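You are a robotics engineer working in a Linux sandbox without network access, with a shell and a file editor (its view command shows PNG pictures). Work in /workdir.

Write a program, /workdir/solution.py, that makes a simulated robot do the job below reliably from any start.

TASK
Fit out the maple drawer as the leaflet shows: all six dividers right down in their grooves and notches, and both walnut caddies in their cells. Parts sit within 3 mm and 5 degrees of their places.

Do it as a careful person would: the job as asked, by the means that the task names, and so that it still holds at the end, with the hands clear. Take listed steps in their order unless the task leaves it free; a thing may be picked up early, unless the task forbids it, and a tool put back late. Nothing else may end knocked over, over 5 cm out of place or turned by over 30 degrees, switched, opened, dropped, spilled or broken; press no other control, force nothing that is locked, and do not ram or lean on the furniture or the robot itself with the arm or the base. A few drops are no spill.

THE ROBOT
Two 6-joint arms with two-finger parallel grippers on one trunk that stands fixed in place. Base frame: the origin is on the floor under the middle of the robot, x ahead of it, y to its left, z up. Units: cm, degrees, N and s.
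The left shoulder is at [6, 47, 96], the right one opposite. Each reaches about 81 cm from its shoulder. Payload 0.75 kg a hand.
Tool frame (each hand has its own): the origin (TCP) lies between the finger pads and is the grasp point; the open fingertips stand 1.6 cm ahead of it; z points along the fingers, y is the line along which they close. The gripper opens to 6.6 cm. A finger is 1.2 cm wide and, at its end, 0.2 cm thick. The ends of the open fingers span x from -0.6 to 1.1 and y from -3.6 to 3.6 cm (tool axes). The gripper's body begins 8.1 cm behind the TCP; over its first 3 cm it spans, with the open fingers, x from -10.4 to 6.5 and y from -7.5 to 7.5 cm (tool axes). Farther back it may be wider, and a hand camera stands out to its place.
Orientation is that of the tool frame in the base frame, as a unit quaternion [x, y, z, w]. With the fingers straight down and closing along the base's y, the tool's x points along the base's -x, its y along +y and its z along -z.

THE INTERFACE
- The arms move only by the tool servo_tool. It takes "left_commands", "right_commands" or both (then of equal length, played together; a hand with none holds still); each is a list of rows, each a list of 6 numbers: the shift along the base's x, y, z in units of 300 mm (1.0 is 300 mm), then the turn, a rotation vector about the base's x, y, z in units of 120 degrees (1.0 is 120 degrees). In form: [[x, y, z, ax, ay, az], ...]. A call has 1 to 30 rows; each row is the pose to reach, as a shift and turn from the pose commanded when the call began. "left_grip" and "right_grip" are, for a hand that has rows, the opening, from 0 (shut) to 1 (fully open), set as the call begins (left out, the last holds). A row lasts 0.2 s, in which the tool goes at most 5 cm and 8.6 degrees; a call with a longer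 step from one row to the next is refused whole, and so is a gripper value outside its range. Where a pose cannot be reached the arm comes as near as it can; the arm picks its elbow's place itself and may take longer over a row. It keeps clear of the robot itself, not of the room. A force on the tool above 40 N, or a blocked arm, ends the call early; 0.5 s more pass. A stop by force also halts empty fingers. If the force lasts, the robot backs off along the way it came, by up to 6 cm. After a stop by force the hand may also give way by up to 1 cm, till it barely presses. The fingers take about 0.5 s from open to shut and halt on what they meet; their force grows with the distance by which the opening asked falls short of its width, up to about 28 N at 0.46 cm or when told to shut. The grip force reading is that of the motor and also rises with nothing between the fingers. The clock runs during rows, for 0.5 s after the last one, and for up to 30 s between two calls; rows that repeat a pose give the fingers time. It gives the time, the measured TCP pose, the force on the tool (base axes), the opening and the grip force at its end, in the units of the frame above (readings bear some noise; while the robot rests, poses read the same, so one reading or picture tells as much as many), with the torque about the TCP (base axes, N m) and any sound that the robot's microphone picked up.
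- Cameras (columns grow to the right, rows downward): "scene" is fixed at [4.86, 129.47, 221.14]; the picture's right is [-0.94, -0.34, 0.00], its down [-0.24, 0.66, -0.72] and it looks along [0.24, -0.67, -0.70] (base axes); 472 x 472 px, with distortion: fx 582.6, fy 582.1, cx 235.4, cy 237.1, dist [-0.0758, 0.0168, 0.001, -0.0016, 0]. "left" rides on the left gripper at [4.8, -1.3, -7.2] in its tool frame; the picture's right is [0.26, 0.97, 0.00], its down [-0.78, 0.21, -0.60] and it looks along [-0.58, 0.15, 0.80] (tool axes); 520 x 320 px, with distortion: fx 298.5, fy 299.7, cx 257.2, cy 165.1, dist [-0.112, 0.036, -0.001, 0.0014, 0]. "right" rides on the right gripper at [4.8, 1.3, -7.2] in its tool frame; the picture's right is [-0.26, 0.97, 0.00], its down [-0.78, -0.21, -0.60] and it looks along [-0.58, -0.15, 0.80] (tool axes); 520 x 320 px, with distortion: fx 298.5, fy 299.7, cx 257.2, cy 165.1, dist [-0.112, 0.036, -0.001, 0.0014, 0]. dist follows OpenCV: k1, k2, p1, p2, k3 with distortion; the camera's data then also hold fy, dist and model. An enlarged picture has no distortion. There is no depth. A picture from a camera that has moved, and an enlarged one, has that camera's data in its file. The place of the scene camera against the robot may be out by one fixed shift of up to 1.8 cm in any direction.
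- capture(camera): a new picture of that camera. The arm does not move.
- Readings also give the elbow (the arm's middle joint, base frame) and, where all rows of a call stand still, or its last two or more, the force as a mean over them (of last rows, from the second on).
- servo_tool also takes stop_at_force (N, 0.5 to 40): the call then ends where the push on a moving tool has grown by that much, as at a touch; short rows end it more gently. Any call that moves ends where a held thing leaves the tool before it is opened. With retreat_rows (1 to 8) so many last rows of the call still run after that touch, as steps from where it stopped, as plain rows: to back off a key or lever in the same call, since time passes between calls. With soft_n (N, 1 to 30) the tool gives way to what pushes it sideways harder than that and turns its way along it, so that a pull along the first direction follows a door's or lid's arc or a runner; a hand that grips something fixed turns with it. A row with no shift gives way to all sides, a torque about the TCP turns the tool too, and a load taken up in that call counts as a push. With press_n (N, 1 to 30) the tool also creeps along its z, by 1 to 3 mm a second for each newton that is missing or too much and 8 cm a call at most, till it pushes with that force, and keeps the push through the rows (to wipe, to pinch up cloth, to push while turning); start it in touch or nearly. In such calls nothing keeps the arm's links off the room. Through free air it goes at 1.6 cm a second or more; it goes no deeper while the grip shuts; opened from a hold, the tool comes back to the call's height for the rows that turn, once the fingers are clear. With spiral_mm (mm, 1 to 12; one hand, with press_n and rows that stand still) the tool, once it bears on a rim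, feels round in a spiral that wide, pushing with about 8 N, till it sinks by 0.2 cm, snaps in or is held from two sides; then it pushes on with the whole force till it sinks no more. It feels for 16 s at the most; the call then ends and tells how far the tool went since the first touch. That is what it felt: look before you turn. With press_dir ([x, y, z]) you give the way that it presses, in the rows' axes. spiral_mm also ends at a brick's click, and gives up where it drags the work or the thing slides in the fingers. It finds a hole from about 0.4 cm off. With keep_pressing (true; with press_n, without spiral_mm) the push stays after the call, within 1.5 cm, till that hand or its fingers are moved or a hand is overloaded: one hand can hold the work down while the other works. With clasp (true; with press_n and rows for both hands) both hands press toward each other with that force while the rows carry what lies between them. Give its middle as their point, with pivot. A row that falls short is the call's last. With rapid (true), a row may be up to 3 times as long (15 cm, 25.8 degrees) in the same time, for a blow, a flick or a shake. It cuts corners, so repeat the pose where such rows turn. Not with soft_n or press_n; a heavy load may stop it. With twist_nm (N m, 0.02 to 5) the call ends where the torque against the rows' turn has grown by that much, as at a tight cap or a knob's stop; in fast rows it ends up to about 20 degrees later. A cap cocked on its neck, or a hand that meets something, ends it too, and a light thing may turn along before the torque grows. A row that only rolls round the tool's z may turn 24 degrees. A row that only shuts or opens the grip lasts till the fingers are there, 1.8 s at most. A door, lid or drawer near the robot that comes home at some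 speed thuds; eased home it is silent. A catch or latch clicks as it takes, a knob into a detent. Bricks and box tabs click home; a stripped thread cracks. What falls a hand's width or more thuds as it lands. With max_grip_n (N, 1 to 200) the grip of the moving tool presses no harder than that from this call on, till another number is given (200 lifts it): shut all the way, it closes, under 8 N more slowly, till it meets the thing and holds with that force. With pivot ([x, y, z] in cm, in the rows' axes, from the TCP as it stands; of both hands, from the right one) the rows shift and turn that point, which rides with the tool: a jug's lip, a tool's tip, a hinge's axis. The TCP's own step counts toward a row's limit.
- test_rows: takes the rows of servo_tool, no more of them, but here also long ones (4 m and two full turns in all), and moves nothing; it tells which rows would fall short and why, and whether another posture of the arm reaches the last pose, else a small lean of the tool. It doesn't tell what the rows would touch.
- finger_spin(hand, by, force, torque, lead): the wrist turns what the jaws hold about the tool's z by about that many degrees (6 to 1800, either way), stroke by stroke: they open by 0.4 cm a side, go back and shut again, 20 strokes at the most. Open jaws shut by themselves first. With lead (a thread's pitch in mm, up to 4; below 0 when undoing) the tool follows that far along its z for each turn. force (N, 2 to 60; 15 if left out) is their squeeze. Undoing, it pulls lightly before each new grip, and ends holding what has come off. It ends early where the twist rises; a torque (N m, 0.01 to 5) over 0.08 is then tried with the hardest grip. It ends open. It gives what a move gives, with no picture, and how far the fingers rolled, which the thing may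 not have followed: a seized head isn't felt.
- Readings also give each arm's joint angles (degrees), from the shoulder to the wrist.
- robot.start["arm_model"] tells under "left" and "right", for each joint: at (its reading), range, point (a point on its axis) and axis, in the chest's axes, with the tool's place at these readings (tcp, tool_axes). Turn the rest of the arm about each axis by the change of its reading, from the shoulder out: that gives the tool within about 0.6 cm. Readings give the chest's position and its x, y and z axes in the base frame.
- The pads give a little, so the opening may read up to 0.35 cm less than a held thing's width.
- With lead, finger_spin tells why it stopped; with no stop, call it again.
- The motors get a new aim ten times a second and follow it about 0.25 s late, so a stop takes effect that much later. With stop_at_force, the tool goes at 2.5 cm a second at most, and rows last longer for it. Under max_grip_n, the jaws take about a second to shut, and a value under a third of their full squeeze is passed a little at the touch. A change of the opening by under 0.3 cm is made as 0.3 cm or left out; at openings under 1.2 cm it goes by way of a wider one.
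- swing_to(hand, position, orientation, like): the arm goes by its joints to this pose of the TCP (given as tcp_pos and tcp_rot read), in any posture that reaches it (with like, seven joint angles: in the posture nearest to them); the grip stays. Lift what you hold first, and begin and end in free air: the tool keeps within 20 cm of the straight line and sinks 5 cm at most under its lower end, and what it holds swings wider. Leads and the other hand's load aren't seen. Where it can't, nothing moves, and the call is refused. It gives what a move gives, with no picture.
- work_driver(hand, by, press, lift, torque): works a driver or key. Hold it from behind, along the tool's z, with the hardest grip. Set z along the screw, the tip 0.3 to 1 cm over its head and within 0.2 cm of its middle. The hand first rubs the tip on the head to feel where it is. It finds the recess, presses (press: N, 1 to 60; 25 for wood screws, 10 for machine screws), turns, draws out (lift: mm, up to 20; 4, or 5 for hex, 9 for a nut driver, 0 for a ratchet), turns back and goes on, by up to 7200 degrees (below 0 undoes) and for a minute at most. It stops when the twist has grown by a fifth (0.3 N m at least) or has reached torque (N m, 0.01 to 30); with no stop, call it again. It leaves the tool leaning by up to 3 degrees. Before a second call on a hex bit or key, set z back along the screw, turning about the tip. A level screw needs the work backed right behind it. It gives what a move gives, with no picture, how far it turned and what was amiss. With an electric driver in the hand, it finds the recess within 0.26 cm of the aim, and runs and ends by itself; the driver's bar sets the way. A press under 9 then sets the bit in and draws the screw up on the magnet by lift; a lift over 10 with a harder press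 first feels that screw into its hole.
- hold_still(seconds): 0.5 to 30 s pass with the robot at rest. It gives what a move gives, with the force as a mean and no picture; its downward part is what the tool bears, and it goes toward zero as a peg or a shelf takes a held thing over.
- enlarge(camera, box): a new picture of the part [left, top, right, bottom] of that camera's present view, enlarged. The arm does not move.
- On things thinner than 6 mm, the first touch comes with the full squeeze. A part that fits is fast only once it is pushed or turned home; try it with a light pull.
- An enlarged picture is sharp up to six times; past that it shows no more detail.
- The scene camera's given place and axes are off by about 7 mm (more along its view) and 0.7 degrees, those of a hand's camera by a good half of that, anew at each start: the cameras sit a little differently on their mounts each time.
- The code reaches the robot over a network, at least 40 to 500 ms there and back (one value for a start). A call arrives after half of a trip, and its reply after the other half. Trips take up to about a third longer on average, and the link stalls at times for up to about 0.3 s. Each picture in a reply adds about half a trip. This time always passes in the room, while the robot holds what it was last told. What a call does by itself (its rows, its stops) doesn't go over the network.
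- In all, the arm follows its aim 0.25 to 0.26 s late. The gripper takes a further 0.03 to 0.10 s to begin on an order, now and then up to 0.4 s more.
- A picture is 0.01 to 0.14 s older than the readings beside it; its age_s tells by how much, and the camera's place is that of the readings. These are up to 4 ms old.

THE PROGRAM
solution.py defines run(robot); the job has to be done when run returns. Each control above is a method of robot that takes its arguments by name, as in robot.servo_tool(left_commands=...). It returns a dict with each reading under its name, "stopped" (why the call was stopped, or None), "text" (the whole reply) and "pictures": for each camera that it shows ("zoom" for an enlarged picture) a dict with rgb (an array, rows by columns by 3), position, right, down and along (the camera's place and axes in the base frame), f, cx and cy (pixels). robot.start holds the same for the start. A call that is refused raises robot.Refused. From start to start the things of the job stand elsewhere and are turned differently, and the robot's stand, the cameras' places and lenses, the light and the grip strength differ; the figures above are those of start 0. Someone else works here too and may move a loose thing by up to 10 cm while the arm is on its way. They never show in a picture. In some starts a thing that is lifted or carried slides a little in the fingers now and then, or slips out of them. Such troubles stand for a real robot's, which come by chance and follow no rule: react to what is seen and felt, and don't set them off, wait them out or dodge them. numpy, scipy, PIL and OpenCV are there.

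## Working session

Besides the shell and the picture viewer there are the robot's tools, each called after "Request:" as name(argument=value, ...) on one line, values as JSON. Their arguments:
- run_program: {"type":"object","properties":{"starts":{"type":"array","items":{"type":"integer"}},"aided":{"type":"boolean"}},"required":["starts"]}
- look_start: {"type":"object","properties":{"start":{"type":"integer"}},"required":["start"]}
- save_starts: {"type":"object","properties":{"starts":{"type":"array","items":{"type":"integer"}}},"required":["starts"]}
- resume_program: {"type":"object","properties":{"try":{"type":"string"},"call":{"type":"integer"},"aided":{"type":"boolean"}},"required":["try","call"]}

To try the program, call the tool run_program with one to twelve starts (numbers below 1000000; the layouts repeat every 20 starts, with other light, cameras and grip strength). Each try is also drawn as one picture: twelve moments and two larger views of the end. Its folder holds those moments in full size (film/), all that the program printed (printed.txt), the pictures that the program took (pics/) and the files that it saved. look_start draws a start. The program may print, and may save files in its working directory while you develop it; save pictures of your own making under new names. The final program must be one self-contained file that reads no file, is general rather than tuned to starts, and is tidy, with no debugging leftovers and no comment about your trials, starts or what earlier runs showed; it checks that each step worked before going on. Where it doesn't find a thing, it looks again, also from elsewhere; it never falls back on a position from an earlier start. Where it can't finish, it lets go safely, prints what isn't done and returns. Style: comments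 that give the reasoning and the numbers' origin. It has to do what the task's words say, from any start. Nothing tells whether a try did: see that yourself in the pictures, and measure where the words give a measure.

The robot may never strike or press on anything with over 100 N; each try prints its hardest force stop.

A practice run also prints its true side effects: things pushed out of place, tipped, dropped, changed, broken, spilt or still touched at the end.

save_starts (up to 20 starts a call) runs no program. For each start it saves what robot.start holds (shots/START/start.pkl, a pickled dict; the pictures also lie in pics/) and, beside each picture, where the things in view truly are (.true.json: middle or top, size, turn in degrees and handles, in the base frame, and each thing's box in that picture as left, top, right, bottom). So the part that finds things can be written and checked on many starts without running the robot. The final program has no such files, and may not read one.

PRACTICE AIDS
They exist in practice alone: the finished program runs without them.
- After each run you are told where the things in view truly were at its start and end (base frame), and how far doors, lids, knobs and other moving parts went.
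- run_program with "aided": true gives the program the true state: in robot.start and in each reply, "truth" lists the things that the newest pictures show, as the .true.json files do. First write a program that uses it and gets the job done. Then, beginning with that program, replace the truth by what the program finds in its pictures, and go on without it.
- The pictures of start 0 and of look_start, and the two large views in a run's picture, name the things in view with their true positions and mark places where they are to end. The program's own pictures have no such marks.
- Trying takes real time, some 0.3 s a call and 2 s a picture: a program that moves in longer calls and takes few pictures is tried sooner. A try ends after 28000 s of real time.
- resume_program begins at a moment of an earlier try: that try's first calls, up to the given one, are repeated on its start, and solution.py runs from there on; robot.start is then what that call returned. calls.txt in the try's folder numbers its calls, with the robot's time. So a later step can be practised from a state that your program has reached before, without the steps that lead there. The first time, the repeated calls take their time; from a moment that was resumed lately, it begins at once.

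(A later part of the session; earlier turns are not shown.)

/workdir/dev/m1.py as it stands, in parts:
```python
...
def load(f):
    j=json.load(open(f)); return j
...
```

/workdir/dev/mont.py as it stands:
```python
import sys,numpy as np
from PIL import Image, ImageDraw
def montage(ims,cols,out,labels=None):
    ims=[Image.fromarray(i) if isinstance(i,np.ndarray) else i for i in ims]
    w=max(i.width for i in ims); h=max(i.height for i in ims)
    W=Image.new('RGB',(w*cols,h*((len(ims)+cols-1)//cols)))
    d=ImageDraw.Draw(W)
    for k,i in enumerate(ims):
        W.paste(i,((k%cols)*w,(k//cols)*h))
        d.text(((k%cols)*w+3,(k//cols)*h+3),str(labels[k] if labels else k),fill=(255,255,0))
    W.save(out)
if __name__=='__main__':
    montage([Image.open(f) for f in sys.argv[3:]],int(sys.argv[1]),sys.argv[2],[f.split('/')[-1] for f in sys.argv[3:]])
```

```bash
cd /workdir/dev; cat > plot.py <<'E'
import numpy as np, cv2
COL=[(200,0,0),(0,140,0),(0,0,220),(200,130,0),(150,0,150),(0,150,150)]
def plot(series,title='',size=(330,300),lines=True):
    W,H=size; im=np.full((H,W,3),255,np.uint8)
    xs=np.concatenate([s[0] for s in series]); ys=np.concatenate([s[1] for s in series])
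    x0,x1,y0,y1=xs.min(),xs.max()+1e-9,ys.min(),ys.max()+1e-9
    for k,(x,y) in enumerate(series):
        P=np.c_[10+(np.array(x)-x0)/(x1-x0)*(W-20),H-10-(np.array(y)-y0)/(y1-y0)*(H-30)].round().astype(np.int32)
        if lines: cv2.polylines(im,[P],False,COL[k%6],1,cv2.LINE_AA)
        for p in P: cv2.circle(im,tuple(map(int,p)),2,COL[k%6],-1)
    cv2.putText(im,f'{title} x[{x0:.2f},{x1:.2f}] y[{y0:.2f},{y1:.2f}]',(3,12),0,.38,(0,0,0)); cv2.rectangle(im,(0,0),(W-1,H-1),(180,180,180))
    return im
E
cat > t12.py <<'E'
import pickle,numpy as np
from plot import plot
from mont import montage
np.set_printoptions(precision=2,suppress=True,linewidth=200)
ims=[]
for s in (3,7,14):
    O=pickle.load(open(f'../runs/008_start{s}/out.pkl','rb'))
    tag=np.array([o[0] for o in O]); A=np.degrees([o[1] for o in O]); Q=np.degrees([o[2] for o in O])
    m=tag=='ramp'
    for j in range(6): ims.append(plot([(A[m,j]-A[m,j].mean(),Q[m,j]-A[m,j].mean())],f's{s} J{j+1}'))
    for t in ('d1','d2','d3'): e=(A-Q)[tag==t]; print(s,t,'mean',e.mean(0),'sd',e.std(0))
    for t in ('s3','s8','s18'):
        e=(A-Q)[tag==t][1:]; print(s,t,'down',e[::2].mean(0),'up',e[1::2].mean(0),'sd',np.sqrt((e[::2].var(0,ddof=1)+e[1::2].var(0,ddof=1))/2))
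montage(ims,6,'../pics/m.png',['']*18)
E
python3 t12.py
```

```text
3 d1 mean [-0.01 -1.21 -0.57 -0.11 -0.1   0.06] sd [0.1  0.21 0.19 0.07 0.11 0.16]
3 d2 mean [ 0.01 -1.18 -0.71 -0.07 -0.11 -0.06] sd [0.06 0.13 0.27 0.08 0.26 0.11]
3 d3 mean [-0.02 -1.2  -0.49 -0.08 -0.16 -0.03] sd [0.1  0.28 0.38 0.12 0.19 0.16]
3 s3 down [-0.11 -1.67 -1.21 -0.22 -0.09 -0.02] up [ 0.22 -0.14 -0.6  -0.07  0.28  0.37] sd [0.11 0.16 0.21 0.1  0.22 0.19]
3 s8 down [-0.17 -2.13 -0.6  -0.33 -0.57 -0.14] up [ 0.18 -0.35 -0.41 -0.01 -0.02  0.16] sd [0.12 0.29 0.49 0.15 0.41 0.13]
3 s18 down [-0.27 -2.   -0.83 -0.2  -0.36 -0.18] up [ 0.29 -0.28 -0.54  0.02  0.17  0.26] sd [0.13 0.23 0.22 0.19 0.24 0.22]
7 d1 mean [-0.06 -1.19 -0.68 -0.18 -0.08  0.09] sd [0.11 0.2  0.24 0.11 0.34 0.11]
7 d2 mean [-0.06 -1.11 -0.62 -0.12  0.03 -0.01] sd [0.12 0.19 0.22 0.13 0.06 0.11]
7 d3 mean [ 0.08 -1.43 -0.65 -0.15 -0.12  0.1 ] sd [0.16 0.23 0.41 0.09 0.2  0.1 ]
7 s3 down [-0.2  -1.81 -1.02 -0.22 -0.24 -0.07] up [ 0.29 -0.34 -0.04 -0.04 -0.1   0.29] sd [0.14 0.2  0.12 0.18 0.22 0.07]
7 s8 down [-0.32 -1.88 -1.08 -0.25 -0.13 -0.1 ] up [ 0.25 -0.45 -0.42  0.05 -0.11  0.28] sd [0.05 0.12 0.23 0.14 0.22 0.16]
7 s18 down [-0.38 -1.99 -0.95 -0.12 -0.17 -0.09] up [ 0.23 -0.17 -0.43  0.04  0.08  0.12] sd [0.06 0.13 0.29 0.18 0.16 0.13]
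14 d1 mean [-0.02 -1.22 -0.53 -0.16 -0.06  0.07] sd [0.15 0.15 0.08 0.06 0.14 0.06]
14 d2 mean [ 0.04 -1.22 -0.54 -0.11 -0.15  0.02] sd [0.12 0.22 0.1  0.11 0.12 0.06]
14 d3 mean [-0.01 -1.23 -0.53 -0.13 -0.12  0.04] sd [0.06 0.11 0.14 0.07 0.11 0.11]
14 s3 down [-0.25 -1.93 -0.93 -0.28 -0.18 -0.14] up [ 0.29 -0.47 -0.16 -0.02 -0.01  0.41] sd [0.08 0.08 0.09 0.24 0.07 0.2 ]
14 s8 down [-0.36 -1.9  -0.93 -0.22 -0.2  -0.44] up [ 0.31 -0.37 -0.25  0.04 -0.03  0.33] sd [0.08 0.11 0.13 0.09 0.08 0.21]
14 s18 down [-0.34 -1.92 -0.85 -0.18 -0.15 -0.02] up [ 0.35 -0.37 -0.32  0.   -0.01  0.19] sd [0.07 0.06 0.12 0.14 0.13 0.05]
```

View /workdir/pics/m.png

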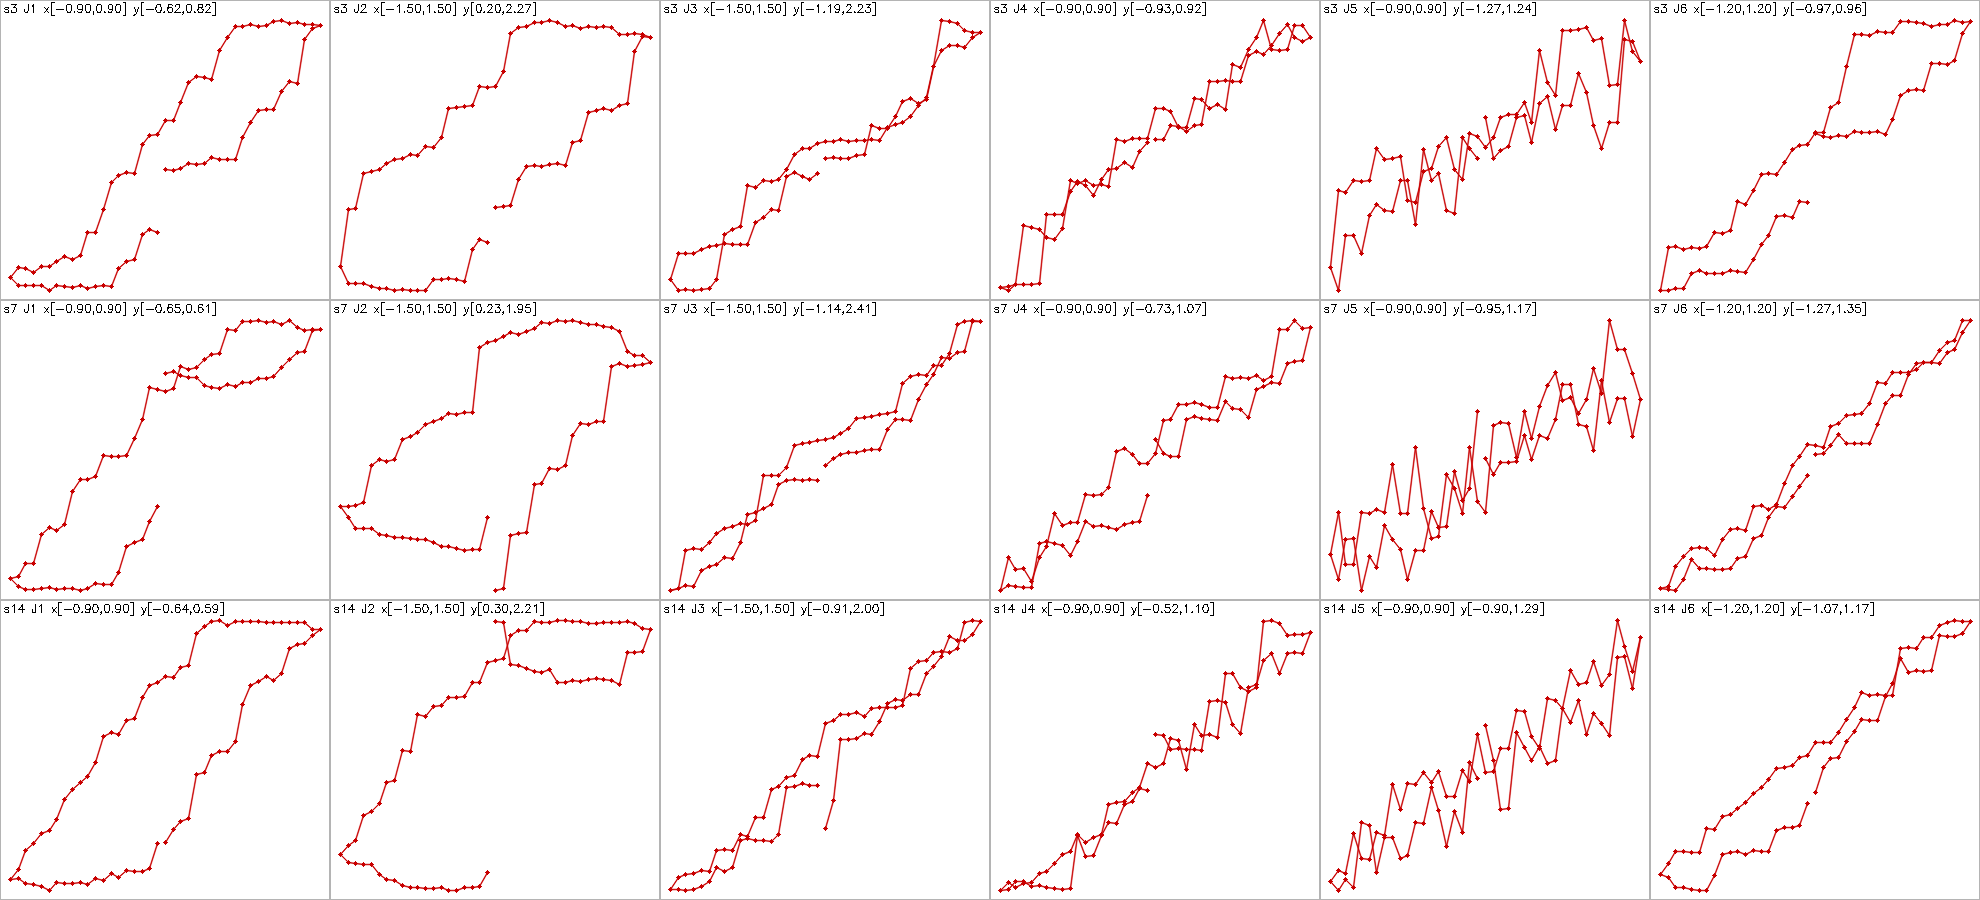

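```bash
cd /workdir; ls; ls src dev runs; wc -l src/*.py; cat src/p0_head.py src/p1_model.py src/p2_filter.py
```

```text
dev
pics
runs
shots
solution.py
src
start0
dev:
base0.py
build.sh
core.py
crop.py
e1.py
e2.py
e3.py
e4.py
e5.py
fix12.pkl
fix3.pkl
fix6.pkl
full.py
kin0.py
kin1.py
m1.py
mont.py
plot.py
rec.py
t1.py
t10.py
t11.py
t12.py
t2.py
t3.py
t4.py
t5.py
t6.py
t7.py
t8.py
t9.py
vis0.py

runs:
002_start1
003_start0
004_start3
005_start3
006_start12
006_start3
006_start6
007_start3
007_start7
008_start14
008_start3
008_start7

src:
p0_head.py
p1_model.py
p2_filter.py
p3_vision.py
p4_arm.py
p5_room.py
p6_setup.py
   95 src/p0_head.py
  112 src/p1_model.py
   85 src/p2_filter.py
  222 src/p3_vision.py
  236 src/p4_arm.py
  239 src/p5_room.py
   57 src/p6_setup.py
 1046 total
"""Fit out the maple drawer: six dividers and two caddies, as the leaflet shows.

The arms' readings are off by several degrees, while a groove takes a divider only
within about 2 mm. So the kit itself serves as a calibration target: one Kalman filter
holds the errors of both arms and all cameras and the pose of every part, and each
picture corrects it by the edges of a model of the kit. One hand carries a part while
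the other hand's camera watches it go in.

Units are cm and radians. A pose is a 4 x 4 matrix; a small step of a pose is a
6-vector (shift, rotation vector) in that pose's own axes.
"""
import itertools

import cv2
import numpy as np
from scipy.spatial.transform import Rotation

DEG = np.pi / 180
X, Y, Z = 0, 1, 2


class Trouble(Exception):
    """A step could not be done; the text says why."""


# ---------------------------------------------------------------- poses

def rot(axis, angle):
    c, s = np.cos(angle), np.sin(angle)
    i, j = (axis + 1) % 3, (axis + 2) % 3
    R = np.eye(3)
    R[i, i] = R[j, j] = c
    R[j, i], R[i, j] = s, -s
    return R


def pose(R=None, p=(0, 0, 0)):
    T = np.eye(4)
    T[:3, 3] = p
    if R is not None:
        T[:3, :3] = R
    return T


def inv(T):
    return pose(T[:3, :3].T, -T[:3, :3].T @ T[:3, 3])


def apply(T, points):
    return np.asarray(points) @ T[:3, :3].T + T[:3, 3]


def raised(T, height):
    return pose(p=(0, 0, height)) @ T


def step(d):
    """The pose that a step leads to."""
    return pose(cv2.Rodrigues(np.array(d[3:], float))[0], d[:3])


def unstep(T):
    return np.r_[T[:3, 3], Rotation.from_matrix(T[:3, :3]).as_rotvec()]


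def gap(A, B):
    """Shift and turn from B to A, in the axes in which both are given."""
    return unstep(pose(A[:3, :3] @ B[:3, :3].T, A[:3, 3] - B[:3, 3]))


def skew(p):
    return np.cross(np.eye(3), p)


def adjoint(T):
    """Carries a step in the axes of T over to the axes in which T is given."""
    A = np.zeros((6, 6))
    A[:3, :3] = A[3:, 3:] = T[:3, :3]
    A[:3, 3:] = skew(T[:3, 3]) @ T[:3, :3]
    return A


def spread(shift, degrees):
    """Standard deviations of a step, from one number or three for each half."""
    return np.r_[np.broadcast_to(shift, 3), np.broadcast_to(degrees, 3) * DEG]


def norm(v):
    return np.linalg.norm(v, axis=-1)


def unit(v):
    return v / (norm(v)[..., None] + 1e-12)


# ---------------------------------------------------------------- the kit
# Kit axes: origin under the drawer's middle, x to its back, y to its left. A part's
# origin is under its middle, with x along its length. Sizes are measured on the parts.

TABLE, BOARD = 74.0, 1.2                # the table's height, the board's thickness
RIM, FLOOR, WALL = 6.4, 0.6, 1.2        # the drawer's rim and floor above the board; its walls
HALF_X, HALF_Y = 13.5, 16.5             # the drawer's outside
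SLOT, GROOVE, NOTCH = 0.72, 0.4, 2.6    # width of grooves and notches; their depths
THICK, TALL = 0.6, 5.0                  # a divider's section
BACK_RAIL, FRONT_RAIL = 6.1, -4.1       # x of the grooves in the side walls
INNER, OUTER = 5.1, 10.2                # y of the cross and of the short dividers
SHORT_AT = -7.6                         # x of a short divider's middle
CELL = (9.35, 10.35)                    # middle of the back left cell


class Shape:
    """Boxes [x0, x1, y0, y1, z0, z1] with others cut out of them, and the edges of that."""

    def __init__(self, wood, solid, cut=()):
        self.wood = wood
        every = np.array(list(solid) + list(cut), float).reshape(-1, 3, 2)
        grid = [np.unique(every[:, a].round(4)) for a in range(3)]
        cells = np.meshgrid(*[(g[1:] + g[:-1]) / 2 for g in grid], indexing='ij')
        full = np.zeros(cells[0].shape, bool)
        for k, box in enumerate(every):
            inside = [(c > lo) & (c < hi) for c, (lo, hi) in zip(cells, box)]
            full[np.all(inside, 0)] = k < len(solid)
        self.boxes = np.array([[[g[i] for g, i in zip(grid, corner)] for corner in box]
                               for box in self._merge(full)])
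        self.low, self.high = self.boxes[:, 0].min(0), self.boxes[:, 1].max(0)
        self.corners = np.array(list(itertools.product(*zip(self.low, self.high))))
        # Points 1.2 mm apart along the edges, short of the corners, which are eased.
        points, along, edge = [], [], []
        for k, (a, b) in enumerate(self._creases(full, grid)):
            n = max(1, int((norm(b - a) - 0.4) / 0.12))
            points.append((a + b) / 2 + np.outer(np.arange(n) - (n - 1) / 2, unit(b - a)) * 0.12)
            along += [unit(b - a)] * n
            edge += [k] * n
        self.points, self.along, self.edge = np.concatenate(points), np.array(along), np.array(edge)

    @staticmethod
    def _merge(full):
        """Few large boxes of cells that cover the full ones."""
        left = full.copy()
        while left.any():
            low = np.argwhere(left)[0]
            high = low + 1
            for a in (Z, Y, X):
                grow = np.eye(3, dtype=int)[a]
                while high[a] < full.shape[a] and full[tuple(map(slice, low, high + grow))].all():
                    high = high + grow
            left[tuple(map(slice, low, high))] = False
            yield low, high

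    @staticmethod
    def _creases(full, grid):
        """An edge runs where one or three of the four cells round a grid line are full."""
        for a in range(3):
            b, c = (a + 1) % 3, (a + 2) % 3
            F = np.pad(full.transpose(a, b, c), 1).astype(int)
            code = F[:, :-1, :-1] + 2 * F[:, 1:, :-1] + 4 * F[:, :-1, 1:] + 8 * F[:, 1:, 1:]
            code[~np.isin(code, (1, 2, 4, 8, 7, 11, 13, 14))] = 0
            for j, k in np.argwhere(code.any(0)):
                breaks = np.flatnonzero(np.diff(code[:, j, k]))
                for first, last in zip(breaks, breaks[1:]):
                    if code[last, j, k]:
                        ends = np.zeros((2, 3))
                        ends[:, a], ends[:, b], ends[:, c] = grid[a][[first, last]], grid[b][j], grid[c][k]
                        yield ends


def drawer_shape():
    x, y, h = HALF_X - WALL, HALF_Y - WALL, SLOT / 2
    cut = [[-x, x, -y, y]]
    cut += [[at - h, at + h, -y - GROOVE, y + GROOVE] for at in (BACK_RAIL, FRONT_RAIL)]
    cut += [[-x - GROOVE, x + GROOVE, at - h, at + h] for at in (-INNER, INNER)]
    cut += [[-x - GROOVE, 0, at - h, at + h] for at in (-OUTER, OUTER)]
    return Shape('maple', [[-HALF_X, HALF_X, -HALF_Y, HALF_Y, 0, RIM]], [c + [FLOOR, RIM] for c in cut])


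def divider_shape(length, notches, open_upward):
    across, heights = [-THICK / 2, THICK / 2], [TALL - NOTCH, TALL] if open_upward else [0, NOTCH]
    return Shape('cherry', [[-length / 2, length / 2] + across + [0, TALL]],
                 [[at - SLOT / 2, at + SLOT / 2] + across + heights for at in notches])


def caddy_shape():
    return Shape('walnut', [[-4.65, 4.65, -2.8, 2.8, 0, 4.8], [-0.4, 0.4, -2.4, 2.4, 0, 5.6]],
                 [[-4.25, -0.4, -2.4, 2.4, 0.4, 4.8], [0.4, 4.25, -2.4, 2.4, 0.4, 4.8]])


# The dividers stand along x in racks on the board: kind, y of the rack, x of its blocks.
RACKS = [('two-notch divider', 28.0, 8.5), ('four-notch divider', 22.5, 8.5),
         ('cross divider', -22.5, 8.5), ('cross divider', -28.0, 8.5),
         ('short divider', -33.5, 2.5), ('short divider', -39.0, 2.5)]


def board_shape():
    blocks = [[sx * x - 0.8, sx * x + 0.8] + sorted([y + sy * 0.35, y + sy * 1.15]) + [0, 1.2]
              for _, y, x in RACKS for sx in (-1, 1) for sy in (-1, 1)]
    return Shape('board', [[-16, 16, -44, 44, -BOARD, 0]] + blocks)


SHAPES = {'board': board_shape(),
          'drawer': drawer_shape(),
          'two-notch divider': divider_shape(31.3, (-INNER, INNER), True),
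          'four-notch divider': divider_shape(31.3, (-OUTER, -INNER, INNER, OUTER), True),
          'cross divider': divider_shape(25.3, (FRONT_RAIL, BACK_RAIL), False),
          'short divider': divider_shape(10.1, (FRONT_RAIL - SHORT_AT,), False),
          'caddy': caddy_shape()}


# ---------------------------------------------------------------- what is believed

class Belief:
    """One Kalman filter over all frames: x is a correction on trial, P the covariance."""

    def __init__(self):
        self.frames, self.x, self.P = [], np.zeros(0), np.zeros((0, 0))

    def add(self, frame):
        self.frames.append(frame)
        self.x, self.P = np.pad(self.x, (0, 6)), np.pad(self.P, (0, 6))
        return slice(len(self.x) - 6, len(self.x))

    def solve(self, H, b):
        """The correction that best suits both the belief and the equations H x = b."""
        return self.P @ np.linalg.solve(np.eye(len(b)) + H @ self.P, b)

    def explain(self, A, change):
        """Add the likeliest correction x with A x = change to the one on trial."""
        self.x += self.P @ A.T @ np.linalg.solve(A @ self.P @ A.T + 1e-9 * np.eye(len(A)), change)

    def accept(self, H):
        """Keep the correction on trial, which rests on the information H."""
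        P = np.linalg.solve(np.eye(len(H)) + self.P @ H, self.P)
        self.P = (P + P.T) / 2
        for frame in self.frames:
            frame.settle()
        self.x[:] = 0


class Frame:
    """An uncertain pose that rides on another frame, or on the robot's base."""

    def __init__(self, belief, parent, local, sigma):
        self.belief, self.slot = belief, belief.add(self)
        self.reset(parent, local, sigma)

    def reset(self, parent, local, sigma):
        self.parent, self.local = parent, local
        self.belief.P[self.slot, :] = self.belief.P[:, self.slot] = 0
        self.loosen(sigma)

    def loosen(self, sigma, about=np.eye(4)):
        """Allow for an unseen step, given in the axes of a pose on this frame."""
        A = adjoint(about) * sigma
        self.belief.P[self.slot, self.slot] += A @ A.T

    def settle(self):
        self.local = self.own_pose()

    def own_pose(self):
        return self.local @ step(self.belief.x[self.slot])

    def own_motion(self):
        return np.eye(6)

    def pose(self):
        return self.parent.pose() @ self.own_pose() if self.parent else self.own_pose()

    def motion(self):
        """How the correction x moves this frame, as a step in the base's axes."""
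        J = self.parent.motion() if self.parent else np.zeros((6, len(self.belief.x)))
        J[:, self.slot] += adjoint(self.pose()) @ self.own_motion()
        return J

    def motion_against(self, other):
        """The same as seen from another frame, as a step in this frame's axes."""
        return adjoint(inv(self.pose())) @ (self.motion() - other.motion())

    def doubt_against(self, other):
        A = self.motion_against(other)
        return A @ self.belief.P @ A.T

    def pose_in(self, other):
        return inv(other.pose()) @ self.pose()


class Body(Frame):
    """A thing of the kit."""

    def __init__(self, belief, name, parent, local, sigma):
        super().__init__(belief, parent, local, sigma)
        self.name, self.shape = name, SHAPES[name]
```

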